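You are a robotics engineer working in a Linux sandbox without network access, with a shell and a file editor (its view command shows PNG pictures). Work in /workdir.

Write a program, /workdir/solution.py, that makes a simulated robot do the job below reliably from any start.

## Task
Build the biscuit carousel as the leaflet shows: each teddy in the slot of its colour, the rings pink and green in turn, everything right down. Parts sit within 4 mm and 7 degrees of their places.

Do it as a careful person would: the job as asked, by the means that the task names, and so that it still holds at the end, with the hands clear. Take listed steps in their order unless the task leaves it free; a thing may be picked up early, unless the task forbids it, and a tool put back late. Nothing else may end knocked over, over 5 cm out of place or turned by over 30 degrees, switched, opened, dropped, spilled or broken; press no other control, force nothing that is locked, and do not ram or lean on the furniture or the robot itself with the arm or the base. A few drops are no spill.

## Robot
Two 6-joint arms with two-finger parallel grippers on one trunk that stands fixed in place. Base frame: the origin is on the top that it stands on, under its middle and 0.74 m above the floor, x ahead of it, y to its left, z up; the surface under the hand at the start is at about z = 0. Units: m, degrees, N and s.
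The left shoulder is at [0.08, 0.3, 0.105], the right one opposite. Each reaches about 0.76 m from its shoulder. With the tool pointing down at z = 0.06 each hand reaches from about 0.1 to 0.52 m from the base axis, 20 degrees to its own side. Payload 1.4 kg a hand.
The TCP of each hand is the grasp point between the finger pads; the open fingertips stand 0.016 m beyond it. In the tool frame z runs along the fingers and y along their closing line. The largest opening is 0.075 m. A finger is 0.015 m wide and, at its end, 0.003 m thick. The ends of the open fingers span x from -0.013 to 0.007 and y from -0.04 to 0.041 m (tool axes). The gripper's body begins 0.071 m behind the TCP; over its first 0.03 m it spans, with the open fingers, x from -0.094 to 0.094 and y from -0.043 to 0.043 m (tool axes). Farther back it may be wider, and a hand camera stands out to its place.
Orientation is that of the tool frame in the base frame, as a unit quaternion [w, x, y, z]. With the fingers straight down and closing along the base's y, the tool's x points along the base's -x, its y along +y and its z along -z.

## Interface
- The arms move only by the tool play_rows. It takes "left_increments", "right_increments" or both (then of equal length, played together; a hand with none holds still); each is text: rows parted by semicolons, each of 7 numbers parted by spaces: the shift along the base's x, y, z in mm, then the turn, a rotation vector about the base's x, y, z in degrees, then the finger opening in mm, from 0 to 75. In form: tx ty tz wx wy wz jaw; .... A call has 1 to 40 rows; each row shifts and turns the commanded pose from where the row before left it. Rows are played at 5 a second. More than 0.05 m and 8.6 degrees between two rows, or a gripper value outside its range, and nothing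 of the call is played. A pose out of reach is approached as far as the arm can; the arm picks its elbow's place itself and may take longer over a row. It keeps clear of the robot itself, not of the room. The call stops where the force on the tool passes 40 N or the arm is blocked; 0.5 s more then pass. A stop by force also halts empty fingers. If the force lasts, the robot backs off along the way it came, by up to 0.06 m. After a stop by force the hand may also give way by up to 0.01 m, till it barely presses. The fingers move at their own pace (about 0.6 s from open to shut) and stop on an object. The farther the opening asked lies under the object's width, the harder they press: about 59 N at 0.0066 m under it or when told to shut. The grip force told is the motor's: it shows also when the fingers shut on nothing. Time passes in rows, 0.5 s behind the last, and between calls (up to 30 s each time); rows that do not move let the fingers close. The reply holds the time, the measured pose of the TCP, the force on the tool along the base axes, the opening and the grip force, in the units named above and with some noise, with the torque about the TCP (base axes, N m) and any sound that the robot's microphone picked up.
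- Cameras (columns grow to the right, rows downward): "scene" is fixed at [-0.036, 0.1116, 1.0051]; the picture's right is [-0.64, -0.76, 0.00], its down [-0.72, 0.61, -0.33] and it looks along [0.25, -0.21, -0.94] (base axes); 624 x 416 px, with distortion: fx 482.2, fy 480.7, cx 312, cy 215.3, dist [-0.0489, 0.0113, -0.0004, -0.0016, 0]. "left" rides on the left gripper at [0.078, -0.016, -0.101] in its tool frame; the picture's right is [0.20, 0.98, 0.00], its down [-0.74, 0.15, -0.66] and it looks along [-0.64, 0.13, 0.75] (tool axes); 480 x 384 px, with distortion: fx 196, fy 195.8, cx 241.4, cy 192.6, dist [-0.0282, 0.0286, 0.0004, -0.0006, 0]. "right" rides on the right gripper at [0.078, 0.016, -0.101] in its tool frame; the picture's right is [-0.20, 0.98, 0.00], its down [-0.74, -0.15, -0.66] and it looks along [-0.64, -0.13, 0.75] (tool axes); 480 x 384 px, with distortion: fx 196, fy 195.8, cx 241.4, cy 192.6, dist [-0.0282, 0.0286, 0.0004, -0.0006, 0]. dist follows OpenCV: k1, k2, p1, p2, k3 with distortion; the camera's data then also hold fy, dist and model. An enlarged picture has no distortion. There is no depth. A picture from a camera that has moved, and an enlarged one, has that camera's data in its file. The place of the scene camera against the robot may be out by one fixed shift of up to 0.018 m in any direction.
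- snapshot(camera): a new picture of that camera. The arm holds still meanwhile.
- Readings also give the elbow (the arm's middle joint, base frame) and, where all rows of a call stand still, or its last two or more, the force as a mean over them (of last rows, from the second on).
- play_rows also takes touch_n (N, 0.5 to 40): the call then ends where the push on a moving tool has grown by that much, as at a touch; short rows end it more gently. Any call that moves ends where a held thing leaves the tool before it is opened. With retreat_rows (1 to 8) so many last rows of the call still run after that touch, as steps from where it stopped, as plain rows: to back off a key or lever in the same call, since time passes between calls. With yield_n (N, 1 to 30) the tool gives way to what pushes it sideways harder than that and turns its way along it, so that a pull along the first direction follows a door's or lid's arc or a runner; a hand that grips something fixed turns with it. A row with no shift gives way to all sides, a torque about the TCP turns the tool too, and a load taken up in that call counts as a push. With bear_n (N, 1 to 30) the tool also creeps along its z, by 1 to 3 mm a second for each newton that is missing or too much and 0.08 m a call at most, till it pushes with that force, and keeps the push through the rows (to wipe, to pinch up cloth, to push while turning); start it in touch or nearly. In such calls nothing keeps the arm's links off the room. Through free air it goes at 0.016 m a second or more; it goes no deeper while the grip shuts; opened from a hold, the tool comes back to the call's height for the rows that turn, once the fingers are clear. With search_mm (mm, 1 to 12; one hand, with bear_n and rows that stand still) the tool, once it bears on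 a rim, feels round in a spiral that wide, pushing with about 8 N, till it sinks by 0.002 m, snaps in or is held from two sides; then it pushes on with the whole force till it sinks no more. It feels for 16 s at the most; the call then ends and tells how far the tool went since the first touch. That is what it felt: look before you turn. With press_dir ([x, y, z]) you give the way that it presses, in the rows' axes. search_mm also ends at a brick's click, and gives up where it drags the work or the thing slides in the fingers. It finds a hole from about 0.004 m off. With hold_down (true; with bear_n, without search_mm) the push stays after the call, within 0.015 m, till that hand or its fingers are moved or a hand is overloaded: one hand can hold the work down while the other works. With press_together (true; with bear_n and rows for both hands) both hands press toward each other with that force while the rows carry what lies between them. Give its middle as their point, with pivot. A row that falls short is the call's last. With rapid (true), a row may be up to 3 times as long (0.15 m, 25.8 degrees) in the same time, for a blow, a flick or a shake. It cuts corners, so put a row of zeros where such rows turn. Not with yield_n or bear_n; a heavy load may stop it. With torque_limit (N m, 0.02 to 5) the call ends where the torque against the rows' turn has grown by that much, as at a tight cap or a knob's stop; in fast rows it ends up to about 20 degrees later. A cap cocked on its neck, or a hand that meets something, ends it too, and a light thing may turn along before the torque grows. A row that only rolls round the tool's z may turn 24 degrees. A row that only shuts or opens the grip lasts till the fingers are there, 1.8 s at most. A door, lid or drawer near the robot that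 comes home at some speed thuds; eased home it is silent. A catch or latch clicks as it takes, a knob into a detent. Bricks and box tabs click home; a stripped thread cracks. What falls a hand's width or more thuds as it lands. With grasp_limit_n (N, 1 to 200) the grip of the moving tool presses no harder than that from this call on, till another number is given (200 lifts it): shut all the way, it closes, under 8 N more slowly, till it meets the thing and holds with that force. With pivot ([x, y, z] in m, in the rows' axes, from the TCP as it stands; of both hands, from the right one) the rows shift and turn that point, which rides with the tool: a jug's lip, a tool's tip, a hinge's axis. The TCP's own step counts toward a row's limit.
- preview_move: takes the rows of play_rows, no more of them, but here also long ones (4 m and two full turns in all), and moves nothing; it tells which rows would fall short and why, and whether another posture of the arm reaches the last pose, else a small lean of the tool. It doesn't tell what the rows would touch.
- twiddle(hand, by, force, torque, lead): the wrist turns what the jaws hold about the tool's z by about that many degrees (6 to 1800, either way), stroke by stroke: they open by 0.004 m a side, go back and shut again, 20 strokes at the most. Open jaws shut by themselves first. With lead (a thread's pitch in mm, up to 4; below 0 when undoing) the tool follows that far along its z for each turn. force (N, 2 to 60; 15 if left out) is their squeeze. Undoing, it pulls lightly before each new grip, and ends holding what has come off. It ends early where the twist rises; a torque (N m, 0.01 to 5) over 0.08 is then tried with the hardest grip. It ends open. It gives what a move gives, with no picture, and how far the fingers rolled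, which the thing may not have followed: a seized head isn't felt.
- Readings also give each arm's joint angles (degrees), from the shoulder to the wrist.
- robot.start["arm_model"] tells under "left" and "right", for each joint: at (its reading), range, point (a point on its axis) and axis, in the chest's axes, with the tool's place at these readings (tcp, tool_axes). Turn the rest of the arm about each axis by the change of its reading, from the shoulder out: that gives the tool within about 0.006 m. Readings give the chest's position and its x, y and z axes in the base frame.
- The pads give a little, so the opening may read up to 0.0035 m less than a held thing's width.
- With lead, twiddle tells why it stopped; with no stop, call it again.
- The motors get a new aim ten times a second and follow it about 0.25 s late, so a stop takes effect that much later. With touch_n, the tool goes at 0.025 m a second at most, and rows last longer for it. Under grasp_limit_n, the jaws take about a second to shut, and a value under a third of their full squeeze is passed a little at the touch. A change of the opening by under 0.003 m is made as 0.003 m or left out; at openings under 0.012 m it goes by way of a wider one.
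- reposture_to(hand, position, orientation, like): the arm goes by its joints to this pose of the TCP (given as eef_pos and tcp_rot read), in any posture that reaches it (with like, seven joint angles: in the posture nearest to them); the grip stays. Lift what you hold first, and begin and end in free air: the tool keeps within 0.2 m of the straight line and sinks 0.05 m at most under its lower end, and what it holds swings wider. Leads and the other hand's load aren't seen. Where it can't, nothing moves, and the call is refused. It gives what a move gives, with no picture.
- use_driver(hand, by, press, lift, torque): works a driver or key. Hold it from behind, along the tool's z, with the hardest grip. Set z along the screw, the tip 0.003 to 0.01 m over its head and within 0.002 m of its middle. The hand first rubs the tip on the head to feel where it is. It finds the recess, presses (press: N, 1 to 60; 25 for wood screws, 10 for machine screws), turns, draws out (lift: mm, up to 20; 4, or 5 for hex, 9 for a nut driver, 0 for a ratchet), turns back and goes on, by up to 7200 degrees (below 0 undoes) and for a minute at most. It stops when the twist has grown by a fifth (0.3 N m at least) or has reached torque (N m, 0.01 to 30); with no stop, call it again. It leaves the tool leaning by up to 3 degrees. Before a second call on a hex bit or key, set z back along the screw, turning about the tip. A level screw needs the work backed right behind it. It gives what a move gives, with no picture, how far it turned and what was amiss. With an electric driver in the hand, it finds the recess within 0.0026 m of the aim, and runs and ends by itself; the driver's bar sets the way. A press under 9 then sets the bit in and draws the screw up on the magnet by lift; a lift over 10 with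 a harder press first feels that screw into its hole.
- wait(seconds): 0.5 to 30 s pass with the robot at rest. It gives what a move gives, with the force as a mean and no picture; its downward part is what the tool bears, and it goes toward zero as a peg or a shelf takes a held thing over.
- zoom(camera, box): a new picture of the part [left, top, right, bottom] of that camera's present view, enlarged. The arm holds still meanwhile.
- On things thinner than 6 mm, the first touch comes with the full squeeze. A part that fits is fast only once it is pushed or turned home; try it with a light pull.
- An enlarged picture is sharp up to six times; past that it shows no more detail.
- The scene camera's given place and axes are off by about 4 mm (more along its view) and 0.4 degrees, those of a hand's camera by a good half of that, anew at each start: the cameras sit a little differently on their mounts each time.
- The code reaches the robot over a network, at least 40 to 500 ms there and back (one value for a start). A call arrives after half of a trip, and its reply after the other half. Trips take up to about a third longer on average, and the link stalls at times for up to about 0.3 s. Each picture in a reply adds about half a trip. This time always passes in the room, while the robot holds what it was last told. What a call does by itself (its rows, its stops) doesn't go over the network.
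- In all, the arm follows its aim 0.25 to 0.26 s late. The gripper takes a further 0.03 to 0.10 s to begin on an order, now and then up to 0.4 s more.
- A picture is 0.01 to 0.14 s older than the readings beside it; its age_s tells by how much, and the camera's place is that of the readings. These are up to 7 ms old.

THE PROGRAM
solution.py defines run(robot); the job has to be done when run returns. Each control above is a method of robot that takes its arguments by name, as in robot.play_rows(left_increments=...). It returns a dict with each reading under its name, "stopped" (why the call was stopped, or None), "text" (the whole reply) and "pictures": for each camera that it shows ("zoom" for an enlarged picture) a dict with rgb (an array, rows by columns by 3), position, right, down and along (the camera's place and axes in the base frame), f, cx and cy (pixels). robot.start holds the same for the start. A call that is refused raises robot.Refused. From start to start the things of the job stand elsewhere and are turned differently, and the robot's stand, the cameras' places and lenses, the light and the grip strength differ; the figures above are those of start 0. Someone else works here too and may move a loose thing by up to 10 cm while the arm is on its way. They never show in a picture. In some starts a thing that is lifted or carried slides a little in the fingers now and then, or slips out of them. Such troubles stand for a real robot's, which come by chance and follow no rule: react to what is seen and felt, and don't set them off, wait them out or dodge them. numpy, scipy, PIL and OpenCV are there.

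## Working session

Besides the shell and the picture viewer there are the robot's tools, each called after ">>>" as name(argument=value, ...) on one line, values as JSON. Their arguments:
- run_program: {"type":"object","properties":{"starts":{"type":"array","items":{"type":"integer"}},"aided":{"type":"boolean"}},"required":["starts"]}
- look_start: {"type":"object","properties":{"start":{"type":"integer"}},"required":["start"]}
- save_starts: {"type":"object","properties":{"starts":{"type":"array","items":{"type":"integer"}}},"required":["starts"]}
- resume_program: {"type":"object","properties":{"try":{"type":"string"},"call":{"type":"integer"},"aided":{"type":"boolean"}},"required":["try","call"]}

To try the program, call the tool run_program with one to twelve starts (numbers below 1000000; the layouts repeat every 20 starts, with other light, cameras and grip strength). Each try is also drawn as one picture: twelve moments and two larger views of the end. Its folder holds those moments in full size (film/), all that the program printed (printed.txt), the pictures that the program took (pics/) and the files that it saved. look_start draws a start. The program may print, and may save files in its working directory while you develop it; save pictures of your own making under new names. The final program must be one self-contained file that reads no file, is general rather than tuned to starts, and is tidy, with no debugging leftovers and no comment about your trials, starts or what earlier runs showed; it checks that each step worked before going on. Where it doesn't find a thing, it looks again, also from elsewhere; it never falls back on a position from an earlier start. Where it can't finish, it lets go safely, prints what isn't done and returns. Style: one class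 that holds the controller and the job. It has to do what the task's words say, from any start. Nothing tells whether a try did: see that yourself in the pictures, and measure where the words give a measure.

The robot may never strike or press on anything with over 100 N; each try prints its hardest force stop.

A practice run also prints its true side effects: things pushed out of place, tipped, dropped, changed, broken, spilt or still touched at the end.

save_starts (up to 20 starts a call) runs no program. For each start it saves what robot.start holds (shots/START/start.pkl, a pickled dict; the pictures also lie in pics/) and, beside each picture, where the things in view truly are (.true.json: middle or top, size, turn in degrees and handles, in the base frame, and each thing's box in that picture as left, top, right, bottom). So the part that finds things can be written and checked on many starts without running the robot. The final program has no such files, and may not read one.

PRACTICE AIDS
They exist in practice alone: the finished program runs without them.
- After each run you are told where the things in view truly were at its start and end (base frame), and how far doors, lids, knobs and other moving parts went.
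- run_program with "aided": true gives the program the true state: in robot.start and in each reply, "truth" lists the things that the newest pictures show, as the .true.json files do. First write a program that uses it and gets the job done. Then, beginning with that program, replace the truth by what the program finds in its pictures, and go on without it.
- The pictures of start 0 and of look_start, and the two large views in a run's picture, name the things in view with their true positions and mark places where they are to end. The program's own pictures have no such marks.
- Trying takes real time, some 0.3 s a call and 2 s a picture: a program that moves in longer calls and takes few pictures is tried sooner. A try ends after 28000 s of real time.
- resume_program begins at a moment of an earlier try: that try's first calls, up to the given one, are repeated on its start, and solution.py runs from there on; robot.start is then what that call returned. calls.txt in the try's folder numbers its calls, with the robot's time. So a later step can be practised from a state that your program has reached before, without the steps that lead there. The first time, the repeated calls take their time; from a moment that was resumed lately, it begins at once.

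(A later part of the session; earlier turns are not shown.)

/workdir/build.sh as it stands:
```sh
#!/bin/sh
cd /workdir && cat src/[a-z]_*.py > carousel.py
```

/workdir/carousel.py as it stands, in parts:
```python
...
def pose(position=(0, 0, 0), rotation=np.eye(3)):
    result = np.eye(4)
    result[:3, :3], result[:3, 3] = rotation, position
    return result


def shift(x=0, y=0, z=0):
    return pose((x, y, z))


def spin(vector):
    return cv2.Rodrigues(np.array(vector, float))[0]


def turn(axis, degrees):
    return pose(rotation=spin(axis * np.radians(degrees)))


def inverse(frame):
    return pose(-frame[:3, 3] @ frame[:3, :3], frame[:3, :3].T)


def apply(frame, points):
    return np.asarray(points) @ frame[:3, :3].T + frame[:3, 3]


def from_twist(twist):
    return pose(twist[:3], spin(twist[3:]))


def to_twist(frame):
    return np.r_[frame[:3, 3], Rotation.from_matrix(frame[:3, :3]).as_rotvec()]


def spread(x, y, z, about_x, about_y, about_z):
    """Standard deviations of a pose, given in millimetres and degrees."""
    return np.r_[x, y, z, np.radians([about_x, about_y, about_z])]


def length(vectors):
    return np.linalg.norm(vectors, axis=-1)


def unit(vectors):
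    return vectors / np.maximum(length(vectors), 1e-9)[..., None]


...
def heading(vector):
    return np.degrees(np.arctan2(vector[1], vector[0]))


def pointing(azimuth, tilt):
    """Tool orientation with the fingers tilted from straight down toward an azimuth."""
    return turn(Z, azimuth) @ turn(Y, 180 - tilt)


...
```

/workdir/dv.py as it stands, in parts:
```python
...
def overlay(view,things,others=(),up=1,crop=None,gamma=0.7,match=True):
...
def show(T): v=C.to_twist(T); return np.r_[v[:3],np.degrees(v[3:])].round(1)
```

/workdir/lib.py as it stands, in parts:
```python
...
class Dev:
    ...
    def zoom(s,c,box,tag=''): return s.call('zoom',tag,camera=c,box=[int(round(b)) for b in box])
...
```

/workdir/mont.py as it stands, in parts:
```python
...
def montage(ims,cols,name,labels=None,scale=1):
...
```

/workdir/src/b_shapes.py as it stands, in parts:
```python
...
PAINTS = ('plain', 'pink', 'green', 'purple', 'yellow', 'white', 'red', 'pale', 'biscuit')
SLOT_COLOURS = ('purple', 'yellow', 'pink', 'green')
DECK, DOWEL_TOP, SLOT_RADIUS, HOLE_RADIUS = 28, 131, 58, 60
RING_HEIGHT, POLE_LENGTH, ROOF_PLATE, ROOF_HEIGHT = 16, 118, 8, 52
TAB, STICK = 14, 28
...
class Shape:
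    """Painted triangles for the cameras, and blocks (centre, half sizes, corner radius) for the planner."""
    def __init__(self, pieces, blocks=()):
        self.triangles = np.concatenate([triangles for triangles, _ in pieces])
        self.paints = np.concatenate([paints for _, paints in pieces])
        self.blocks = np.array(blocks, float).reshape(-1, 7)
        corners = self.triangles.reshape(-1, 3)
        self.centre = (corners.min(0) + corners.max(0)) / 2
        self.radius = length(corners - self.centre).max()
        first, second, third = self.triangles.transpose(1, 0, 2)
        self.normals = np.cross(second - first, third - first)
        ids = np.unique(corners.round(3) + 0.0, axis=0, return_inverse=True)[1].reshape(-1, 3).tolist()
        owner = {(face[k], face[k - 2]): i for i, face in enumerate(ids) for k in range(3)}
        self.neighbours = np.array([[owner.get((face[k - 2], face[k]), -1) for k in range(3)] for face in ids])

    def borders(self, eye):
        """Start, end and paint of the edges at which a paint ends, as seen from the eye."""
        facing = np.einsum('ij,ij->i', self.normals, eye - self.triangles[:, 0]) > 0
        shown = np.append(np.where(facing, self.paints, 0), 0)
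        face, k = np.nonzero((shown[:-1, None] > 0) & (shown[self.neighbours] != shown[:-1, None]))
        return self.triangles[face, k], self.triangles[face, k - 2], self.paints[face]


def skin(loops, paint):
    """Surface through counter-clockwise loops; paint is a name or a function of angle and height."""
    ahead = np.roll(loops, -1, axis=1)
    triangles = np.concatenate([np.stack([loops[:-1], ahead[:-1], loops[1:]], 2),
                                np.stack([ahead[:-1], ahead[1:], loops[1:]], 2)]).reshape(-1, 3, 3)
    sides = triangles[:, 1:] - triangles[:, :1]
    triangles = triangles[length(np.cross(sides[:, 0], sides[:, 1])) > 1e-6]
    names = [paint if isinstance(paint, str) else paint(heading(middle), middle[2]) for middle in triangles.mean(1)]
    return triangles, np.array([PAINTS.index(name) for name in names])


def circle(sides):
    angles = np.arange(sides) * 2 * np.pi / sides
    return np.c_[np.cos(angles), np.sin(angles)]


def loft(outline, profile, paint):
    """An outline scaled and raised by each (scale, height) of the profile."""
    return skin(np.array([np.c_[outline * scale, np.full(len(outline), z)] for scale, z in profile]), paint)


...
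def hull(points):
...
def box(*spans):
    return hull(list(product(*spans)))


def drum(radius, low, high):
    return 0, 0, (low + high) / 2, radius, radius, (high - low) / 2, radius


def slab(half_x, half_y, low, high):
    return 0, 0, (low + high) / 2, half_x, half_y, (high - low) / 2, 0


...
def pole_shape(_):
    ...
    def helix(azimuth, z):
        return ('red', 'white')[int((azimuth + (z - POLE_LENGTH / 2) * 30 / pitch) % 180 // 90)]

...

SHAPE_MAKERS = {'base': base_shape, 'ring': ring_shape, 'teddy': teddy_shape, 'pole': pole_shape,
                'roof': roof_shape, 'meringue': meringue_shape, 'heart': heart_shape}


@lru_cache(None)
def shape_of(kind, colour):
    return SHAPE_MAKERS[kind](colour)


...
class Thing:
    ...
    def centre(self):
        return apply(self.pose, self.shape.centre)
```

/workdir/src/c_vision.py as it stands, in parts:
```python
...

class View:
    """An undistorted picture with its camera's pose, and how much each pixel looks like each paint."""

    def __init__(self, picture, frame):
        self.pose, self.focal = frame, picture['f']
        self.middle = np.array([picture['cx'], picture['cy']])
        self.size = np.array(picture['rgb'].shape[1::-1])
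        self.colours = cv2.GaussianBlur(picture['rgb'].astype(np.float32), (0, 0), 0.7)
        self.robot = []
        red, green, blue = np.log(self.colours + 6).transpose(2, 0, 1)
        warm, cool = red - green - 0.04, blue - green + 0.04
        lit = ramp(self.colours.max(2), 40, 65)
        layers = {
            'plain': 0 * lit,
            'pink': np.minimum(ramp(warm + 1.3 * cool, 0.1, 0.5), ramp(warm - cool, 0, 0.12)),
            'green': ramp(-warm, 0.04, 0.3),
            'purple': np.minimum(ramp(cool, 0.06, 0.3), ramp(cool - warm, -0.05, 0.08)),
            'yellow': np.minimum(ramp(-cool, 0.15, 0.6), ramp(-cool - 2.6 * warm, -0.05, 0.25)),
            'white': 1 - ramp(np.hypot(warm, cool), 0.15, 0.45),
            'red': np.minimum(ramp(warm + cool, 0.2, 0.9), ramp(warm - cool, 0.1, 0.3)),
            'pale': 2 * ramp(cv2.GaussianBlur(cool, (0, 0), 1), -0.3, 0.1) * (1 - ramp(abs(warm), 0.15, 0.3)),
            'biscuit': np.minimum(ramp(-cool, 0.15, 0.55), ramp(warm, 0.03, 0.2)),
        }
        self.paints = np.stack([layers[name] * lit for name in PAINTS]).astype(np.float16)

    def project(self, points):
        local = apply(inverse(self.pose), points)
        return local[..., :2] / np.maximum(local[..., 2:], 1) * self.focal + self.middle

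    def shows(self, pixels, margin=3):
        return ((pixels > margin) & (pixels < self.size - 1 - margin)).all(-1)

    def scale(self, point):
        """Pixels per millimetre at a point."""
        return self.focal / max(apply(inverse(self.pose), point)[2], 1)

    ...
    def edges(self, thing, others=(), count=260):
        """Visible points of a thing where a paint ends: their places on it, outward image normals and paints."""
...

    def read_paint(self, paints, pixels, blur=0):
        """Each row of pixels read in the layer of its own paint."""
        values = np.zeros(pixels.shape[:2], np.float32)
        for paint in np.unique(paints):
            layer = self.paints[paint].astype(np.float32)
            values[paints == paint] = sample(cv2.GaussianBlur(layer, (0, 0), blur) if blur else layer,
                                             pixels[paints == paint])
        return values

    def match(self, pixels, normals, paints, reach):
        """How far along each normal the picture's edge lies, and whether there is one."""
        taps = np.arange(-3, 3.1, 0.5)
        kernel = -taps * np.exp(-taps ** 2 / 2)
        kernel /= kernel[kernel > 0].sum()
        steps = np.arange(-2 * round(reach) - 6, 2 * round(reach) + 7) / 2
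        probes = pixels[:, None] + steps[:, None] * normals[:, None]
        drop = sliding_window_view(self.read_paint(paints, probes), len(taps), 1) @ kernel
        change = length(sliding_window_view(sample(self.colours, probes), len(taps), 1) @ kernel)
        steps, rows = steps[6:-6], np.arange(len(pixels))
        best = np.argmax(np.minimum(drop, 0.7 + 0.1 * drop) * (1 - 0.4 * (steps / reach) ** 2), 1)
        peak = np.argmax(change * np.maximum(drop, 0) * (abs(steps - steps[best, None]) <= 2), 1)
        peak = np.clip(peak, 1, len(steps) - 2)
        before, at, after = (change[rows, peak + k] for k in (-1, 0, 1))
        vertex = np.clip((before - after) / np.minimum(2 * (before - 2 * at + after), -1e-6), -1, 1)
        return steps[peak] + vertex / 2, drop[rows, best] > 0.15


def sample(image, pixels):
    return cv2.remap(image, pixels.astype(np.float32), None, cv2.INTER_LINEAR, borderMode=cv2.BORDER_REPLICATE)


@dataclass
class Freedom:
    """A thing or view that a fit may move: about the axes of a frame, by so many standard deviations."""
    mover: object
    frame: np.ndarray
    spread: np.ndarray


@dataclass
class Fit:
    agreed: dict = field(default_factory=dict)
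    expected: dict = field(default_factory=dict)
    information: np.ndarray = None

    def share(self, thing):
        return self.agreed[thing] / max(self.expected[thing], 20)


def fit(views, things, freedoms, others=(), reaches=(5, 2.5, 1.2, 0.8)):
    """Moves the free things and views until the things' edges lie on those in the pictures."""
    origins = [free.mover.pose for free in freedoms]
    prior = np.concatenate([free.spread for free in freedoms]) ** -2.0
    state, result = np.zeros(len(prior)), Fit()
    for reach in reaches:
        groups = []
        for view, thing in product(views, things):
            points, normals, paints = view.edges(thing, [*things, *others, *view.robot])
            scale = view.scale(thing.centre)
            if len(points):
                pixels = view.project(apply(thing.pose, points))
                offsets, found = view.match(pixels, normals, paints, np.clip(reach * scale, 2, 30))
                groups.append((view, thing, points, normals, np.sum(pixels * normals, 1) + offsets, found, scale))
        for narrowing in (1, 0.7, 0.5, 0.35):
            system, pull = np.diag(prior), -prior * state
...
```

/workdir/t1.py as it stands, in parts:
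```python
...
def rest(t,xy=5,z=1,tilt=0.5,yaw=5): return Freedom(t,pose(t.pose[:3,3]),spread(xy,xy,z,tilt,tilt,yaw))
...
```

```bash
cd /workdir && python3 - <<'E'
import re
s=open('src/b_shapes.py').read()
s=s.replace("""    triangles = np.concatenate([np.stack([loops[:-1], ahead[:-1], loops[1:]], 2),
                                np.stack([ahead[:-1], ahead[1:], loops[1:]], 2)]).reshape(-1, 3, 3)""","""    triangles = np.concatenate([np.stack([loops[:-1], ahead[:-1], ahead[1:]], 2),
                                np.stack([loops[:-1], ahead[1:], loops[1:]], 2)]).reshape(-1, 3, 3)""")
s=s.replace("(azimuth + (z - POLE_LENGTH / 2) * 30 / pitch)","(azimuth - (z - POLE_LENGTH / 2) * 30 / pitch)")
s=s.replace("""    def borders(self, eye):""","""    def surface(self, spacing):
        \"\"\"Points all over the surface, about a spacing apart.\"\"\"
        points = []
        for corners in self.triangles:
            cuts = int(length(corners - np.roll(corners, 1, 0)).max() / spacing * 1.5) + 1
            shares = np.array([(i, j, cuts - i - j) for i in range(cuts + 1) for j in range(cuts + 1 - i)])
            points.append(shares @ corners / cuts)
        points = np.concatenate([self.triangles.reshape(-1, 3), *points])
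        return points[np.unique(points // spacing, axis=0, return_index=True)[1]]

    def borders(self, eye):""")
s=s.replace("""        self.blocks = np.array(blocks, float).reshape(-1, 7)
""","""        self.blocks = np.array(blocks, float).reshape(-1, 7)
""")
s=s.replace('''SHAPE_MAKERS = {'base': base_shape, 'ring': ring_shape, 'teddy': teddy_shape, 'pole': pole_shape,
                'roof': roof_shape, 'meringue': meringue_shape, 'heart': heart_shape}


@lru_cache(None)
def shape_of(kind, colour):
    return SHAPE_MAKERS[kind](colour)
''','''@dataclass(frozen=True)
class Kind:
    make_shape: object
    rest_height: float  # of its foot, where it is laid out
    lean: float  # degrees that it may stand off the vertical there
    symmetry: int  # degrees after which it looks the same, 0 if round
    width: float  # between the fingers
    holds: tuple  # heights above its foot at which it may be held


KINDS = {
    'base': Kind(base_shape, 0, 0.2, 360, 0, ()),
    'roof': Kind(roof_shape, 4, 1, 90, 43, (27,)),
    'teddy': Kind(teddy_shape, 10, 2, 180, 10, (42,)),
    'ring': Kind(ring_shape, 8, 12, 0, 43, (9.5,)),
    'pole': Kind(pole_shape, 8, 3, 180, 9, (92, 76)),
    'heart': Kind(heart_shape, 10, 3, 180, 8, (STICK + 15,)),
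    'meringue': Kind(meringue_shape, 4, 1, 0, 24, (9,)),
}


@lru_cache(None)
def shape_of(kind, colour):
    return KINDS[kind].make_shape(colour)
''')
s=s.replace('''        return apply(self.pose, self.shape.centre)
''','''        return apply(self.pose, self.shape.centre)

    @property
    def foot(self):
        return self.pose[:3, 3]


def fixture(frame, block):
    """A plain block that stands in the way."""
    centre, half = np.array(block[:3]), np.array(block[3:6])
    return Thing('fixture', 'plain', frame, Shape([box(*zip(centre - half, centre + half))], [block]))


class Obstacles:
    def __init__(self, things):
        frames = np.array([thing.pose @ pose(block[:3]) for thing in things for block in thing.shape.blocks])
        blocks = np.concatenate([thing.shape.blocks for thing in things])
        self.axes, self.centres = frames[:, :3, :3].astype(np.float32), frames[:, None, :3, 3].astype(np.float32)
        self.halves, self.corners = blocks[:, None, 3:6].astype(np.float32), blocks[:, 6:].astype(np.float32)

    def distances(self, points):
        """From each point to the nearest block; below zero inside one."""
        beyond = abs((points.astype(np.float32) - self.centres) @ self.axes) - self.halves
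        across = outside(beyond[..., 0] + self.corners, beyond[..., 1] + self.corners) - self.corners
        return outside(across, beyond[..., 2]).min(0)


def outside(a, b):
    return np.sqrt(np.maximum(a, 0) ** 2 + np.maximum(b, 0) ** 2) + np.minimum(np.maximum(a, b), 0)
''')
open('src/b_shapes.py','w').write(s)

s=open('src/c_vision.py').read()
a=s.index('class View:'); b=s.index('    def project(self'); c=s.index('    def read_paint'); 
head=s[a:b]; geo=s[b:c]
cam='''class Camera:
    """A pinhole camera at a pose, and the robot's own bodies that may stand in its sight."""

    def __init__(self, frame, focal, middle, size, robot=()):
        self.pose, self.focal, self.middle, self.size = frame, focal, np.array(middle), np.array(size)
        self.robot = list(robot)

'''+geo.rstrip()+'\n\n\n'
head=head.replace('class View:','class View(Camera):').replace('''    def __init__(self, picture, frame):
        self.pose, self.focal = frame, picture['f']
        self.middle = np.array([picture['cx'], picture['cy']])
        self.size = np.array(picture['rgb'].shape[1::-1])
''','''    def __init__(self, picture, frame, robot=()):
        super().__init__(frame, picture['f'], (picture['cx'], picture['cy']), picture['rgb'].shape[1::-1], robot)
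''').replace("        self.robot = []\n","").replace("self.paints = np.stack([layers[name] * lit for name in PAINTS]).astype(np.float16)","self.layers = [layers[name] * lit for name in PAINTS]\n        self.soft_layers = [cv2.GaussianBlur(layer, (0, 0), 1.3) for layer in self.layers]")
s=s[:a]+cam+head+s[c:]
a=s.index('    def read_paint'); b=s.index('    def match')
s=s[:a]+s[b:]
s=s.replace("self.read_paint(paints, probes)","read_layers(self.layers, paints, probes)")
s=s.replace('''        return steps[peak] + vertex / 2, drop[rows, best] > 0.15

''','''        return steps[peak] + vertex / 2, drop[rows, best] > 0.15

    def contrasts(self, thing, offsets):
        """For each shift of a thing, how well its paints end where its edges would be."""
        points, normals, paints = self.edges(thing, count=70)
        if len(points) < 15:
            return np.zeros(len(offsets))
        pixels, across = self.project(apply(thing.pose, points)[:, None] + offsets), 2 * normals[:, None]
        steps = (read_layers(self.soft_layers, paints, pixels - across)
                 - read_layers(self.soft_layers, paints, pixels + across))
        return np.clip(steps, -0.3, 0.6).mean(0)

    def search(self, thing, rest, centre, radius, count):
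        """The likeliest poses of a thing that lies like `rest` somewhere within a radius of a centre."""
        pitch = np.clip(2.5 / self.scale(centre), 1.5, 4)
        steps = np.arange(-radius, radius, pitch)
        cells = np.stack(np.meshgrid(centre[0] + steps, centre[1] + steps, [0.0]), -1).reshape(-1, 3)
        cells = cells[self.shows(self.project(cells + apply(rest, thing.shape.centre)))]
        if not len(cells):
            return []
        paint = PAINTS.index(thing.colour)
        core = thing.shape.triangles[thing.shape.paints == paint].mean(1)
        core = apply(rest, core[np.linspace(0, len(core) - 1, 13).astype(int)] * (0.6, 0.6, 1))
        cells = cells[sample(self.soft_layers[paint], self.project(core[:, None] + cells)).mean(0) > 0.3]
        period = KINDS[thing.kind].symmetry if rest[2, 2] > 0.99 else 360
        hopes = []
        for tile in np.unique(cells // 50, axis=0):
            group = cells[(cells // 50 == tile).all(1)]
            for yaw in range(0, max(period, 1), 30):
                thing.pose = pose(group.mean(0)) @ turn(Z, yaw) @ rest
                scores = self.contrasts(thing, group - group.mean(0))
                hopes += [(scores[k], yaw, group[k]) for k in np.argsort(-scores)[:40] if scores[k] > 0.08]
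        hopes.sort(key=lambda hope: -hope[0])
        around = np.stack(np.meshgrid(*[np.arange(-2, 3) * pitch] * 2, [0.0]), -1).reshape(-1, 3)
        poses = []
        while hopes and len(poses) < count:
            _, _, cell = hopes[0]
            hopes = [hope for hope in hopes if length(hope[2] - cell) > 12]
            tries = []
            for yaw in range(0, max(period, 1), 6 if thing.shape.radius > 70 else 15):
                thing.pose = pose(cell) @ turn(Z, yaw) @ rest
                scores = self.contrasts(thing, around)
                tries.append((scores.max(), pose(around[scores.argmax()]) @ thing.pose))
            poses.append(max(tries, key=lambda item: item[0])[1])
        return poses

''')
s=s.replace('''def sample(image, pixels):
    return cv2.remap(image, pixels.astype(np.float32), None, cv2.INTER_LINEAR, borderMode=cv2.BORDER_REPLICATE)
''','''def sample(image, pixels):
    pieces = [cv2.remap(image, piece, None, cv2.INTER_LINEAR, borderMode=cv2.BORDER_REPLICATE)
              for piece in np.array_split(pixels.astype(np.float32), pixels.shape[1] // 30000 + 1, 1)]
    return np.concatenate(pieces, 1)


def read_layers(layers, paints, pixels):
    """Each row of pixels read in the layer of its own paint."""
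    values = np.zeros(pixels.shape[:2], np.float32)
    for paint in np.unique(paints):
        values[paints == paint] = sample(layers[paint], pixels[paints == paint])
    return values
''')
open('src/c_vision.py','w').write(s)
E
cat > src/d_arm.py <<'E'
# ---------------------------------------------------------------- arms

LINKS = (shift(), shift(20, 0, 105), shift(0, 0, 264), shift(-60, 0, 245), shift(0, 0, 74), shift())
AXES = np.array([Z, Y, Y, Y, X, Z])
FLANGE = shift(44, 0, 166.3)
LOWEST, HIGHEST = np.radians([(-140, -80, 24, -86, -80, -116), (140, 110, 160, 86, 80, 116)])
DEAD_BAND = np.radians([0.22, 0.48, 0.48, 0.44, 0.42, 0.34])
BACKLASH = np.radians(0.17)
USUAL_SAG = np.radians([2, 1, 2, 1.5]) / 1000
ERROR_SPREAD = np.r_[np.radians([1.5] * 6), np.radians([1] * 4) / 1000, spread(2, 2, 2, 0.25, 0.25, 0.25)]
WIDEST = 75
PAD = shift(z=9)
FINGER = ((16, -5, 6, 3), (0, -15, 7, 6), (-20, -33, 8, 13), (-35, -49, 9, 20), (-48, -93, 10, 24), (-71, -93, 10, 27))


@lru_cache(None)
def gripper_shape(opening):
    """The gripper in the tool frame; a finger is given by height, back, front and thickness."""
    pieces = [hull([(x, side * (opening / 2 + y), z) for z, back, front, thick in FINGER[k:k + 2]
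                    for x in (back, front) for y in (0, thick)]) for side in (1, -1) for k in range(len(FINGER) - 1)]
    pieces += [box((-97, 8), (-43, 43), (-92, -62)), box((-95, -14), (-30, 30), (-166, -92))]
    return Shape(pieces, [(-15, 0, -10, 25, opening / 2 + 16, 26, 0), (-43, 0, -64, 54, opening / 2 + 27, 28, 0),
                          (-54, 0, -129, 41, 30, 37, 10), (45, 0, -103, 48, 30, 15, 10)])


@lru_cache(None)
def gripper_points(opening):
    points = gripper_shape(opening).surface(7)
    coarse = np.unique(points // 14, axis=0, return_index=True)[1]
    return np.r_[points[points[:, 2] > -40], points[coarse][points[coarse, 2] <= -40]]


@lru_cache(None)
def limb_shape(extent):
    return Shape([loft(circle(8), [(0, -30), (36, -30), (36, extent + 30), (0, extent + 30)], 'plain')],
                 [drum(38, -35, extent + 35)])


def picture_pose(picture):
    left, _, right = np.linalg.svd(np.c_[picture['right'], picture['down'], picture['along']])
    return pose(np.array(picture['position']) * 1000, left @ right)


class Arm:
    """One arm's geometry, its last readings, and the errors that lie between those and the truth."""

    def __init__(self, name, start):
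        self.name, self.foot = name, np.array([60, 300 if name == 'left' else -300, 0])
        self.errors = np.zeros(len(ERROR_SPREAD))
        self.joints, self.slack, self.opening = None, 0, WIDEST
        self.load, self.load_pose = None, None
        self.update(start)
        self.command = self.reading
        self.lens = start['pictures'][name]
        self.mount = inverse(self.reading) @ picture_pose(self.lens)

    def update(self, reply):
        w, x, y, z = reply[self.name + '_tcp_rot']
        self.reading = pose(np.array(reply[self.name + '_eef_pos']) * 1000, Rotation.from_quat([x, y, z, w]).as_matrix())
        self.width = reply[self.name + '_gripper_width'] * 1000
        joints = self.solve(self.reading)
        if self.joints is not None:
            self.slack = np.clip(self.slack - joints[0] + self.joints[0], -BACKLASH, BACKLASH)
        self.joints = joints

    def frames(self, joints):
        frame, result = pose(self.foot), []
        for link, axis, joint in zip(LINKS, AXES, joints):
            frame = frame @ link @ pose(rotation=spin(axis * joint))
            result.append(frame)
        return np.array(result + [frame @ FLANGE])

    def tool_at(self, joints):
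        return self.frames(joints)[-1]

    def solve(self, tool):
        """The joints for a tool pose; out of reach, the elbow comes out straight."""
        wrist = apply(tool, -FLANGE[:3, 3]) - self.foot
        swing = np.arctan2(wrist[1], wrist[0])
        axes = spin(-swing * Z) @ tool[:3, :3]
        pitch = np.arctan2(axes[0, 2], axes[2, 2]) % (2 * np.pi)
        out, up = np.hypot(*wrist[:2]) - 20 - 74 * np.sin(pitch), wrist[2] - 105 - 74 * np.cos(pitch)
        upper, fore = 264, np.hypot(60, 245)
        bend = np.arccos(np.clip((out ** 2 + up ** 2 - upper ** 2 - fore ** 2) / (2 * upper * fore), -1, 1))
        shoulder = np.arctan2(out, up) - np.arctan2(fore * np.sin(bend), upper + fore * np.cos(bend))
        elbow = bend + np.arctan2(60, 245)
        return np.array([swing, shoulder, elbow, pitch - shoulder - elbow,
                         -np.arcsin(np.clip(axes[1, 2], -1, 1)), np.arctan2(axes[1, 0], axes[1, 1])])

    def deviation(self, joints, errors):
        """True joint angles less their readings: offsets, and sag under the hand's weight."""
        frames = self.frames(joints)
        levers = np.cross(apply(frames[-1], (-44, 0, -110)) - frames[:6, :3, 3], -Z)
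        torques = np.einsum('ij,ijk,ik->i', levers, frames[:6, :3, :3], AXES)
        return errors[:6] + np.r_[0, USUAL_SAG + errors[6:10], 0] * torques

    def true_tool(self, joints, slack=0, errors=None):
        errors = self.errors if errors is None else errors
        return self.tool_at(joints + self.deviation(joints, errors) + np.eye(6)[0] * slack)

    def joints_for(self, tool):
        """The readings at which the tool truly has this pose."""
        true = self.solve(tool)
        return true - self.deviation(true - self.deviation(true, self.errors), self.errors)

    @property
    def tool(self):
        return self.true_tool(self.joints, self.slack)

    def camera_at(self, tool, robot=()):
        return Camera(tool @ self.mount @ from_twist(self.errors[10:]), self.lens['f'],
                      (self.lens['cx'], self.lens['cy']), self.lens['rgb'].shape[1::-1], robot)

    def bodies(self, tool, opening):
        """The gripper and the limbs as things, for a tool pose."""
        frames = self.frames(self.solve(tool))
        limbs = ((frames[1], 264), (frames[2] @ turn(Y, -13.8), 252), (frames[3], 74))
        return [Thing('gripper', 'plain', tool, gripper_shape(round(opening))),
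                *(Thing('limb', 'plain', frame, limb_shape(extent)) for frame, extent in limbs)]

    def clearance(self, tool, opening, obstacles, load=None):
        """The least distance from the hand, the forearm and the load's points (tool frame) to an obstacle."""
        frames = self.frames(self.solve(tool))
        limbs = np.r_[np.linspace(frames[2, :3, 3], frames[3, :3, 3], 7), frames[4:5, :3, 3]]
        camera = apply(tool, np.linspace(self.mount[:3, 3], (0, 0, -112), 5))
        points = gripper_points(round(opening))
        points = apply(tool, points if load is None else np.r_[points, load])
        radii = np.r_[np.full(len(limbs), 40), 18, np.full(4, 10), np.zeros(len(points))]
        return (obstacles.distances(np.r_[limbs, camera, points]) - radii).min()


def room_to_turn(joints):
    """Degrees from the nearest joint limit."""
    return np.degrees(min((joints - LOWEST).min(), (HIGHEST - joints).min()))


E
cat > src/e_job.py <<'E'
# ---------------------------------------------------------------- the job

PARTS = ([('roof', 'pink')] + [('teddy', colour) for colour in SLOT_COLOURS] + [('ring', 'pink')] * 3
         + [('ring', 'green')] * 2 + [('pole', 'red')] * 4 + [('heart', 'pink')] + [('meringue', 'pale')] * 4)
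TALLEST = 135
EXACT = spread(0.01, 0.01, 0.01, 0.001, 0.001, 0.001)
CAMERA_DOUBT = spread(1.5, 1.5, 1.5, 0.25, 0.25, 0.25)


class Trouble(Exception):
    """A step did not work."""


class CarouselBuilder:
    def __init__(self, robot):
        self.robot = robot
        self.arms = [Arm(name, robot.start) for name in ('left', 'right')]
        self.base = None
        self.parts = []
        self.supports = {}
        self.surveyed = False
        self.random = np.random.default_rng(0)

    # ------------------------------------------------------------ the room

    def other(self, arm):
        return self.arms[arm is self.arms[0]]

    def things(self):
        return [*([self.base] if self.base else []), *self.parts, *self.supports.values()]

    def robot_bodies(self):
        return [body for arm in self.arms for body in arm.bodies(arm.tool, arm.width)]

    def obstacles(self, arm, without=(), extra=None):
        """Everything that an arm must keep clear of; the leaflet stands behind the work."""
        things = [thing for thing in self.things() if thing not in without and thing is not arm.load]
        behind = max([400] + [thing.foot[0] + (120 if thing is self.base else 38) for thing in self.things()
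                              if thing.kind in ('base', 'pole')])
        other = self.other(arm)
        return Obstacles(things + (other.bodies(other.tool, other.width) if extra is None else extra) + [
            fixture(shift(), slab(2000, 2000, -100, 0 if self.surveyed else TALLEST)),
            fixture(shift(behind) @ turn(Y, 12) @ shift(200), slab(200, 2000, -100, 1000)),
            fixture(shift(), drum(45, 0, 1000)),
            *(fixture(pose(each.foot), drum(55, 0, 145)) for each in self.arms)])

    # ------------------------------------------------------------ moving

    def play(self, arm, path, opening=None, touching=False, **options):
        """Plays a row for each set of joint readings, leading every joint by its dead band."""
        arm.opening = arm.opening if opening is None else opening
        lead, last, rows = arm.solve(arm.command) - arm.joints, arm.joints, []
        for joints in path:
            moving = abs(joints - last) > np.radians(0.04)
            lead = np.where(moving, np.sign(joints - last) * DEAD_BAND, lead)
            last = np.where(moving, joints, last)
            command = arm.tool_at(last + lead)
            step = np.r_[command[:3, 3] - arm.command[:3, 3], np.degrees(to_twist(command @ inverse(arm.command))[3:])]
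            cuts = int(max(length(step[:3]) / 48, length(step[3:]) / 8.3)) + 1
            rows += [' '.join(f'{value:.3f}' for value in (*step / cuts, arm.opening))] * cuts
            arm.command = command
        for first in range(0, len(rows), 40):
            reply = self.robot.play_rows(**{arm.name + '_increments': ';'.join(rows[first:first + 40])}, **options)
            for each in self.arms:
                each.update(reply)
            if reply['stopped']:
                arm.command = arm.reading
                raise Trouble(f'the {arm.name} arm stopped: {reply["stopped"]}')
        if not touching:
            arm.command = arm.tool_at(arm.joints + np.clip(lead, -DEAD_BAND, DEAD_BAND))

    def glide(self, arm, goal, speed=8, **options):
        """Moves the tool along a straight line, by about `speed` millimetres a row."""
        start = arm.tool
        step = to_twist(inverse(start) @ goal)
        count = int(max(length(step[:3]), length(step[3:]) * 200) / speed) + 2
        path = np.array([arm.joints_for(start @ from_twist(step * share)) for share in eased(count)])
        swing = path[:, 0] - arm.joints[0] - arm.slack
        path[:, 0] += np.where(abs(swing) > np.radians(0.04), np.sign(swing) * BACKLASH, -arm.slack)
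        self.play(arm, path, **options)

    def route(self, arm, goal, obstacles):
        """Joint readings at the corners of a clear way to a tool pose, or None."""
        load = apply(arm.load_pose, arm.load.shape.surface(8)) if arm.load else None

        def room(joints):
            return arm.clearance(arm.true_tool(joints), arm.opening, obstacles, load)

        def ways_out(tool):
            inward = unit((arm.foot - tool[:3, 3]) * (1, 1, 0))
            stations = [arm.joints_for(pose(back * inward + up * Z) @ tool)
                        for up, back in ((0, 0), (40, 0), (90, 0), (40, 40), (100, 50), (150, 30), (150, 120))]
            home = arm.joints_for(self.tucked(arm, np.degrees(stations[0][0])))
            return [stations[0], *(joints for joints in stations[1:] if room_to_turn(joints) > 0), home]

        def is_clear(a, b):
            if (a, b) not in known:
                count = int(rows_between(arm, nodes[a], nodes[b]) * 2.5) + 1
                shares = np.arange(1, count + 1) / count
                first, final = (min(rooms[end] - 1.5, 14) if end in rooms else 14 for end in (a, b))
                known[a, b] = all(room(nodes[a] + (nodes[b] - nodes[a]) * share)
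                                  > min(14, first + share * count * 3, final + (1 - share) * count * 3)
                                  for share in self.random.permutation(shares))
            return known[a, b]

        starts, ends = ways_out(arm.tool), ways_out(goal)
        nodes, known, last = starts + ends, {}, len(starts)
        rooms = {0: room(nodes[0]), last: room(nodes[last])}
        firsts = [(0,), *((0, a) for a in range(1, last)), *((0, a, last - 1) for a in range(1, last - 1))]
        finals = [(last,), *((b, last) for b in range(last + 1, len(nodes))),
                  *((len(nodes) - 1, b, last) for b in range(last + 1, len(nodes) - 1))]
        tools = [arm.tool_at(joints)[:3, 3] for joints in nodes]
        ways = sorted((first + final for first, final in product(firsts, finals)), key=lambda way: sum(
            30 + length(tools[a] - tools[b]) for a, b in zip(way, way[1:])))
        for way in ways:
            legs = list(zip(way, way[1:]))
            if all(known.get(leg, True) for leg in legs) and all(is_clear(*leg) for leg in legs):
                return [nodes[k] for k in way[1:]]
        return None

    def travel(self, arm, goal):
        """Takes the tool to a pose by a clear way; the other arm makes room if it has to."""
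        corners = self.route(arm, goal, self.obstacles(arm))
        if corners is None and not self.other(arm).load:
            self.park(self.other(arm))
            corners = self.route(arm, goal, self.obstacles(arm))
        if corners is None:
            raise Trouble(f'no clear way for the {arm.name} arm')
        self.follow(arm, corners)

    def follow(self, arm, corners):
        path = []
        for start, end in zip([arm.joints, *corners], corners):
            path += [start + (end - start) * share for share in eased(int(rows_between(arm, start, end)) + 2)]
        self.play(arm, path)

    @staticmethod
    def tucked(arm, azimuth):
        return pose(arm.foot) @ turn(Z, azimuth) @ shift(210, 0, 250) @ pointing(0, 35)

    def park(self, arm):
        corners = self.route(arm, self.tucked(arm, np.sign(arm.foot[1]) * 30), self.obstacles(arm))
        if corners:
            self.follow(arm, corners)

    # ------------------------------------------------------------ looking

    def look(self, arm, centre, radius):
        """An enlarged picture of a ball of space, by one hand's camera."""
        camera = arm.camera_at(arm.tool)
        corners = camera.project(centre + radius * np.r_[np.eye(3), -np.eye(3)] @ camera.pose[:3, :3].T)
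        half = camera.size / 2 * np.clip((np.ptp(corners, axis=0) / camera.size).max(), 1 / 6, 1)
        middle = np.clip((corners.min(0) + corners.max(0)) / 2, half, camera.size - half)
        reply = self.robot.zoom(camera=arm.name, box=[round(value) for value in (*middle - half, *middle + half)])
        picture = reply['pictures']['zoom']
        mount = inverse(arm.reading) @ picture_pose(picture)
        view = View(picture, arm.tool @ mount @ from_twist(arm.errors[10:]), self.robot_bodies())
        view.mount = mount
        return view

    def viewpoints(self, arm, target, distances, elevations, rolls=(0,)):
        """Tool poses within reach from which the hand's camera has a target in front of the fingers."""
        for azimuth, distance, elevation, roll in product(range(-120, 121, 15), distances, elevations, rolls):
            sight = pointing(azimuth, 90 - elevation)
            tool = (pose(target - distance * sight[:3, 2]) @ sight @ turn(Z, roll) @ turn(Y, 12)
                    @ pose(-arm.mount[:3, 3]))
            if room_to_turn(arm.joints_for(tool)) > 3:
                yield tool

    def go_and_look(self, target, radius, arms=None):
        """Looks at a place from a clear viewpoint that is picked with some chance in it."""
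        options = [(length(apply(tool, arm.mount[:3, 3]) - target) + 150 * length(arm.joints_for(tool)[4:])
                    + 0.3 * length(arm.foot - target) + 80 * self.random.random(), arm, tool) for arm in arms or self.arms
                   for tool in self.viewpoints(arm, target, (300, 370, 450, 550), (35, 50, 65))]
        for _, arm, tool in sorted(options, key=lambda option: option[0]):
            if arm.clearance(tool, arm.opening, self.obstacles(arm, extra=[])) > 25:
                try:
                    self.travel(arm, tool)
                except Trouble:
                    continue
                return arm, self.look(arm, target, radius)
        raise Trouble('no viewpoint within reach')

    def find_base(self, view, centre, radius):
        """The base as one picture shows it to an arm that may be far off in its reckoning, or None."""
        base, found = Thing('base', 'white', np.eye(4)), []
        for height in (0, -25, 25):
            for start in view.search(base, shift(z=height), centre, radius, 1):
                base.pose = start
                freedom = Freedom(base, pose(base.foot + DECK * Z), spread(20, 20, 20, 5, 5, 5))
                result = fit([view], [base], [freedom], reaches=(8, 5, 3, 2, 1.2, 0.8))
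                found.append((result.share(base), base.pose, freedom.frame, result.information))
        share, *sighting = max(found, key=lambda item: item[0], default=(0,))
        return sighting if share > 0.6 else None

    def calibrate(self):
        """Finds the base, and each arm's errors from how the base looks in different postures."""
        sightings = []
        for attempt in range(6):
            centre = np.array([330, (-80, -300, 140)[attempt % 3], 0])
            if self.sight_base(*self.go_and_look(centre, 260), centre, 300, sightings):
                break
        else:
            raise Trouble('the base is not to be found')
        for arm in self.arms:
            self.park(self.other(arm))
            obstacles = self.obstacles(arm)
            tools = [tool for tool in self.viewpoints(arm, self.base.foot + DECK * Z, (270, 340, 420, 500),
                                                      (30, 45, 60, 75), (-70, 0, 70))
                     if arm.clearance(tool, arm.opening, obstacles) > 35]
            postures = np.array([arm.joints_for(tool) for tool in tools])
            novelty = -length(postures[:, 4:])
            for attempt in range(14):
                seen = [joints for each, joints, *_ in sightings if each is arm]
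                if len(seen) >= 8:
                    break
                pick = np.argmax(novelty)
                novelty = np.minimum(novelty if attempt else np.inf, length(postures - postures[pick]))
                self.travel(arm, tools[pick])
                view = self.look(arm, self.base.foot + DECK * Z, 110 if len(seen) > 2 else 160)
                self.sight_base(arm, view, self.base.foot, 130, sightings)

    def sight_base(self, arm, view, centre, radius, sightings):
        """Adds a sighting of the base, and solves anew for the arms' errors and the base's place."""
        sighting = self.find_base(view, centre, radius)
        if sighting is None:
            return False
        seen, frame, information = sighting
        doubt = np.linalg.inv(information) + np.diag(spread(0.4, 0.4, 0.4, 0.08, 0.08, 0.08) ** 2)
        sightings.append((arm, arm.joints, arm.slack, view.mount, inverse(view.pose) @ seen, inverse(frame) @ seen,
                          np.linalg.cholesky(np.linalg.inv(doubt)).T))

        def residuals(values):
            errors = dict(zip(self.arms, values[3:].reshape(2, -1) * ERROR_SPREAD))
            base, misfits = shift(*values[:2]) @ turn(Z, values[2]), [values[3:]]
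            for each, joints, slack, mount, in_camera, in_frame, weight in sightings:
                camera = each.true_tool(joints, slack, errors[each]) @ mount @ from_twist(errors[each][10:])
                misfits.append(weight @ to_twist(in_frame @ inverse(camera @ in_camera) @ base @ inverse(in_frame)))
            return np.concatenate(misfits)

        guess = np.r_[seen[:2, 3], heading(seen[:3, 0]), *(each.errors / ERROR_SPREAD for each in self.arms)]
        solution = least_squares(residuals, guess, method='lm', max_nfev=150)
        for each, errors in zip(self.arms, solution.x[3:].reshape(2, -1)):
            each.errors = errors * ERROR_SPREAD
        self.base = Thing('base', 'white', shift(*solution.x[:2]) @ turn(Z, solution.x[2]))
        self.misfit = solution.fun
        return True

    def laid_out(self, thing, reach=10):
        """How far a thing that rests may be from where it is thought to be."""
        lean = KINDS[thing.kind].lean
        return Freedom(thing, pose(thing.foot), spread(reach, reach, 6 if thing.kind == 'ring' else 2, lean, lean, 10))

    def detect(self, view, kind, colour, centre, radius, count):
        """Parts of one sort that a picture shows and that are not known yet, the clearest first."""
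        found = []
        probe = Thing(kind, colour, np.eye(4))
        for start in view.search(probe, shift(z=KINDS[kind].rest_height), centre, radius, count + 5):
            thing = Thing(kind, colour, start)
            if Obstacles([*self.things(), fixture(shift(z=-99), drum(1, 0, 1))]).distances(thing.centre[None])[0] > 3:
                result = fit([view], [thing], [self.laid_out(thing)], self.things() + [self.footing(thing)])
                found.append((result.share(thing), result.expected[thing], thing))
        return sorted(found, key=lambda item: -item[0])

    @staticmethod
    def footing(thing):
        """The piece of rack that a part stands in."""
        if thing.kind in ('teddy', 'pole', 'heart'):
            return fixture(shift(*thing.foot[:2]), slab(42 if thing.kind == 'teddy' else 24, 35, 0, 24))
        return fixture(shift(*thing.foot[:2]), slab(1, 1, -1, 0))

    def rise(self):
        for arm in self.arms:
            self.glide(arm, pose(arm.tool[:3, 3] + (-5, 0, 50)) @ pointing(0, 15), speed=15)
            self.follow(arm, [arm.joints_for(self.tucked(arm, 0))])


def eased(count):
    """Shares of a way for so many rows, slow at both ends."""
    return (1 - np.cos(np.arange(1, count + 1) * np.pi / count)) / 2


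def rows_between(arm, start, end):
    step = to_twist(inverse(arm.tool_at(start)) @ arm.tool_at(end))
    return max(length(step[:3]) / 25, np.degrees(max(length(step[3:]), abs(end - start).max())) / 4.5)


def run(robot):
    CarouselBuilder(robot).build()
E
./build.sh
cat > harness.py <<'E'
"""dev harness: logs robot calls and views"""
import pickle, time, traceback, numpy as np, cv2
import carousel as C, dv
class Logged:
    def __init__(s,robot): s.r=robot; s.start=robot.start; s.Refused=robot.Refused; s.log=[]; s.t=0; s.n=0
    def __getattr__(s,name):
        f=getattr(s.r,name)
        def g(**kw):
            r=f(**kw); s.n+=1; s.t=r.get('time_s',s.t)
            s.log.append(dict(name=name,kw=kw,tag='',r={k:v for k,v in r.items() if k not in('pictures','text')})); return r
        return g
class Dev(C.CarouselBuilder):
    def __init__(s,robot):
        super().__init__(Logged(robot)); s.views=[]; s.moves=[]; s.t0=time.time()
    def say(s,*a): print('[%d t%.0f]'%(s.robot.n,s.robot.t),*a,flush=True)
    def play(s,arm,path,**kw):
        q0=arm.joints; l0=arm.solve(arm.command)-q0
        super().play(arm,path,**kw)
        s.moves.append(dict(n=s.robot.n,arm=arm.name,q0=q0,l0=l0,path=np.array(path),q=arm.joints,kw=kw))
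    def keep(s,view,arm,tag=''):
        view.n=s.robot.n
        s.views.append(dict(n=s.robot.n,arm=arm.name,tag=tag,pose=view.pose,f=view.focal,c=view.middle,rgb=cv2.imencode('.png',view.rgb)[1],joints=arm.joints,slack=arm.slack,
            mount=view.mount,errors=arm.errors,tools=[(a.tool,a.width) for a in s.arms],things=[(t.kind,t.colour,t.pose) for t in s.things() if t.kind!='fixture']))
    def look(s,arm,centre,radius):
        v=super().look(arm,centre,radius); s.keep(v,arm); return v
    def save(s): pickle.dump(dict(start=s.robot.start,log=s.robot.log,views=s.views,moves=s.moves,errors=[a.errors for a in s.arms]),open('log.pkl','wb'))
_init=C.View.__init__
def init(self,picture,*a,**k): _init(self,picture,*a,**k); self.rgb=picture['rgb']
C.View.__init__=init
def main(robot,cls,f):
    d=cls(robot)
    try: f(d)
    except Exception: traceback.print_exc()
    finally: d.say('real %.0f s'%(time.time()-d.t0)); d.save()
E
cat > solution.py <<'E'
import sys; sys.path.insert(0,'/workdir')
from harness import *
from carousel import *
def go(d):
    d.rise(); d.calibrate()
    d.say('base',dv.show(d.base.pose),'misfit',d.misfit[32:].reshape(-1,6).round(1))
    for a in d.arms: d.say(a.name,(a.errors/ERROR_SPREAD).round(1))
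    for off in ((0,260),(0,-250),(-150,330),(-150,100),(60,260),(-100,-250),(-150,-100),(0,400)):
        c=d.base.foot+(*off,20); arm,v=d.go_and_look(c,170); d.views[-1]['centre']=c
def run(robot): main(robot,Dev,go)
E
cat > t3.py <<'E'
from dv import *
from carousel import *
import time
d=pickle.load(open('shots/4/start.pkl','rb'))
class R: start=d
b=CarouselBuilder(R)
for a in b.arms:
    print(np.degrees(a.joints),d[a.name+'_joint angles'],show(inverse(a.reading)@a.tool_at(a.joints)),show(inverse(a.reading)@a.tool_at(a.joints_for(a.tool))))
    print(np.degrees(a.joints_for(b.tucked(a,0))))
    o=b.obstacles(a); t=time.time(); print(a.clearance(b.tucked(a,0),75,o),len(gripper_points(75)),time.time()-t); t=time.time(); a.clearance(b.tucked(a,0),75,o); print(time.time()-t)
    print(len(list(b.viewpoints(a,np.array([330,-80,0]),(300,370,450,550),(35,50,65)))))
E
python3 t3.py
```

```text
[-0.49 24.8  73.81 81.74  0.46 -0.49] [0.5, 24.9, 0.0, 73.7, 81.8, 89.5, 0.5] [-0.  0.  0.  0. -0.  0.] [ 0.  0.  0. -0.  0. -0.]
[  0.   -28.61  99.51  73.34  -0.     0.  ]
98.45210266113281 655 0.027711153030395508
0.0008695125579833984
29
[ 0.51 25.43 73.61 81.87 -0.35  0.62] [0.5, 25.4, 0.0, 73.6, 81.8, 89.6, 0.6] [ 0.  0.  0. -0. -0.  0.] [ 0. -0.  0.  0.  0.  0.]
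[  0.   -28.61  99.51  73.34  -0.     0.  ]
98.45210266113281 655 0.0005838871002197266
0.0004849433898925781
29
```

```bash
cd /workdir && ls src
cat solution.py
```

```text
a_geometry.py
b_shapes.py
c_vision.py
d_arm.py
e_job.py
import sys; sys.path.insert(0,'/workdir')
from harness import *
from carousel import *
def go(d):
    d.rise(); d.calibrate()
    d.say('base',dv.show(d.base.pose),'misfit',d.misfit[32:].reshape(-1,6).round(1))
    for a in d.arms: d.say(a.name,(a.errors/ERROR_SPREAD).round(1))
    for off in ((0,260),(0,-250),(-150,330),(-150,100),(60,260),(-100,-250),(-150,-100),(0,400)):
        c=d.base.foot+(*off,20); arm,v=d.go_and_look(c,170); d.views[-1]['centre']=c
def run(robot): main(robot,Dev,go)
```

>>> run_program(starts=[4])

```text
start 4: the program ran to its end; ended at 69 s after 16 calls; force stops 0; side effects: none; picture: runs/008_start4/film.png
truly, at the start (base frame, m): carousel base middle [0.364, -0.054, 0.065], turned -89.0 degrees; carousel teddy middle [0.401, 0.175, 0.042], turned -90.0 degrees; striped sugar pole middle [0.466, 0.301, 0.067], turned -90.0 degrees; meringue middle [0.267, -0.217, 0.017], turned -87.0 degrees; carousel teddy middle [0.401, 0.295, 0.042], turned -90.0 degrees; striped sugar pole middle [0.466, 0.253, 0.067], turned -90.0 degrees; meringue middle [0.27, -0.267, 0.017], turned -87.0 degrees; carousel teddy middle [0.401, 0.115, 0.042], turned -90.0 degrees; striped sugar pole middle [0.466, 0.205, 0.067], turned -90.0 degrees; meringue middle [0.272, -0.317, 0.017], turned -87.0 degrees; carousel teddy middle [0.401, 0.235, 0.042], turned -90.0 degrees; striped sugar pole middle [0.466, 0.157, 0.067], turned -90.0 degrees; meringue middle [0.275, -0.367, 0.017], turned -87.0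 degrees; ring biscuit middle [0.315, 0.315, 0.016], turned 150.0 degrees; ring biscuit middle [0.331, 0.205, 0.016], turned -90.0 degrees; ring biscuit middle [0.331, 0.123, 0.016], turned -90.0 degrees
truly, at the end (base frame, m): carousel base middle [0.364, -0.054, 0.065], turned -89.0 degrees; carousel teddy middle [0.401, 0.175, 0.042], turned -90.0 degrees; striped sugar pole middle [0.466, 0.301, 0.067], turned -90.0 degrees; meringue middle [0.267, -0.217, 0.017], turned -87.0 degrees; carousel teddy middle [0.401, 0.295, 0.042], turned -90.0 degrees; striped sugar pole middle [0.466, 0.253, 0.067], turned -90.0 degrees; meringue middle [0.27, -0.267, 0.017], turned -87.0 degrees; carousel teddy middle [0.401, 0.115, 0.042], turned -90.0 degrees; striped sugar pole middle [0.466, 0.205, 0.067], turned -90.0 degrees; meringue middle [0.272, -0.317, 0.017], turned -87.0 degrees; carousel teddy middle [0.401, 0.235, 0.042], turned -90.0 degrees; striped sugar pole middle [0.466, 0.157, 0.067], turned -90.0 degrees; meringue middle [0.275, -0.367, 0.017], turned -87.0 degrees; ring biscuit middle [0.315, 0.315, 0.016], turned 150.0 degrees; ring biscuit middle [0.331, 0.205, 0.016], turned -90.0 degrees; ring biscuit middle [0.331, 0.123, 0.016], turned -90.0 degrees
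Traceback (most recent call last):
  File "/workdir/harness.py", line 32, in main
    try: f(d)
         ~^^^
  File "solution.py", line 5, in go
    d.rise(); d.calibrate()
              ~~~~~~~~~~~^^
  File "/workdir/carousel.py", line 907, in calibrate
    raise Trouble('the base is not to be found')
carousel.Trouble: the base is not to be found
[16 t68] real 100 s
```

```bash
cd /workdir && cat >> dv.py <<'E'
def load(run):
    import glob
    return pickle.load(open(glob.glob(f'/workdir/runs/{run}*/log.pkl')[0],'rb'))
def mkview(L,k,robot=True):
    v=L['views'][k]; rgb=cv2.imdecode(v['rgb'],1)
    view=C.View(dict(rgb=rgb,f=v['f'],cx=v['c'][0],cy=v['c'][1]),v['pose']); view.rgb=rgb; view.mount=v['mount']
    if robot:
        for name,(tool,w) in zip(('left','right'),v['tools']): view.robot+=C.Arm(name,L['start']).bodies(tool,w)
    return view
def raw(L,ks,cols=4,scale=1,name='m'):
    ks=[k for k in ks if k<len(L['views'])]
    montage([cv2.imdecode(L['views'][k]['rgb'],1) for k in ks],cols,name,['%d n%d %s %s'%(k,L['views'][k]['n'],L['views'][k]['arm'][0],L['views'][k]['tag']) for k in ks],scale)
E
cat > t4.py <<'E'
from dv import *
from carousel import *
import time
L=load('008'); ims=[]
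for k in range(6):
    v=mkview(L,k); base=Thing('base','white',np.eye(4)); t=time.time(); best=None
    for h in (0,-25,25):
        for s in v.search(base,shift(z=h),np.array([330,-80,0]),300,1):
            base.pose=s; r=fit([v],[base],[Freedom(base,pose(base.foot+DECK*Z),spread(20,20,20,5,5,5))],reaches=(8,5,3,2,1.2,0.8))
            print(k,h,show(s),show(base.pose),round(r.share(base),2),r.expected[base],round(time.time()-t,1))
            if best is None or r.share(base)>best[0]: best=(r.share(base),base.pose)
    if best: base.pose=best[1]
    ims.append(overlay(v,[base]))
montage(ims,3,'m')
E
python3 t4.py
```

```text
0 0 [354.1 -55.9   0.    0.    0.    0. ] [352.  -54.5  -7.2   0.7   3.4  -0.9] 0.45 256 2.9
0 -25 [571.3  77.8 -25.    0.    0.  -24. ] [575.8  73.7 -22.7   1.1  -0.  -23.3] 0.1 115 5.7
0 25 [330.7 -75.9  25.    0.    0.  -48. ] [333.1 -73.1  18.7  -0.6   2.6 -44.7] 0.34 249 8.5
1 0 [ 566.6 -150.4    0.     0.     0.   -12. ] [ 558.3 -149.6  -15.1   -0.9   14.   -11.9] 0.2 140 2.2
1 -25 [ 590.8 -225.3  -25.     0.     0.   150. ] [ 612.5 -217.9  -43.4    4.7    0.1  151.5] 0.32 66 4.5
1 25 [ 540.   -80.3   25.    -0.    -0.  -132. ] [ 540.8  -68.5   23.1   -1.7    5.8 -131.4] 0.11 117 6.6
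2 0 [358.8 -58.3   0.    0.    0.    0. ] [357.5 -56.8   0.6  -0.8   0.2   0.4] 0.58 252 2.5
2 -25 [ 433.  -266.9  -25.     0.     0.   174. ] [ 437.  -285.6  -38.8    6.9   -1.8  174.7] 0.27 73 5.1
2 25 [334.  -19.4  25.    0.    0.  -42. ] [333.9 -20.9  26.8  -1.5  -2.4 -41.1] 0.33 245 7.5
3 0 [353.2 -56.8   0.    0.    0.    0. ] [352.3 -55.1  -6.6   0.7   3.5  -1.1] 0.48 255 2.9
3 -25 [359.9 -53.4 -25.    0.    0.   -6. ] [352.5 -54.9  -7.    0.8   3.4  -1.3] 0.47 255 5.9
3 25 [329.6 -70.3  25.    0.    0.  120. ] [330.2 -69.1  18.3   3.    1.  119. ] 0.33 250 8.9
4 0 [ 542. -236.    0.    0.    0.  150.] [ 540.8 -242.5    3.8    1.1    2.4  151.1] 0.2 103 2.7
4 -25 [ 580.9 -190.3  -25.    -0.    -0.  -114. ] [ 570.6 -191.4  -18.7   -4.9    1.2 -113.6] 0.21 140 5.2
4 25 [ 624.3 -373.1   25.     0.     0.    90. ] [ 622.6 -370.9   27.5    1.2    2.7   90.1] 0.14 94 7.8
5 0 [358. -60.   0.   0.   0.   0.] [357.3 -56.9   1.4  -1.1   0.1   0.3] 0.59 205 2.7
5 -25 [ 334. -272.  -25.    0.    0.  150.] [ 331.5 -279.3  -24.2    3.8    1.8  150.8] 0.29 90 5.4
5 25 [334. -12.  25.   0.   0. -78.] [335.6 -13.4  29.8  -0.5  -2.7 -80.9] 0.38 214 7.9
```

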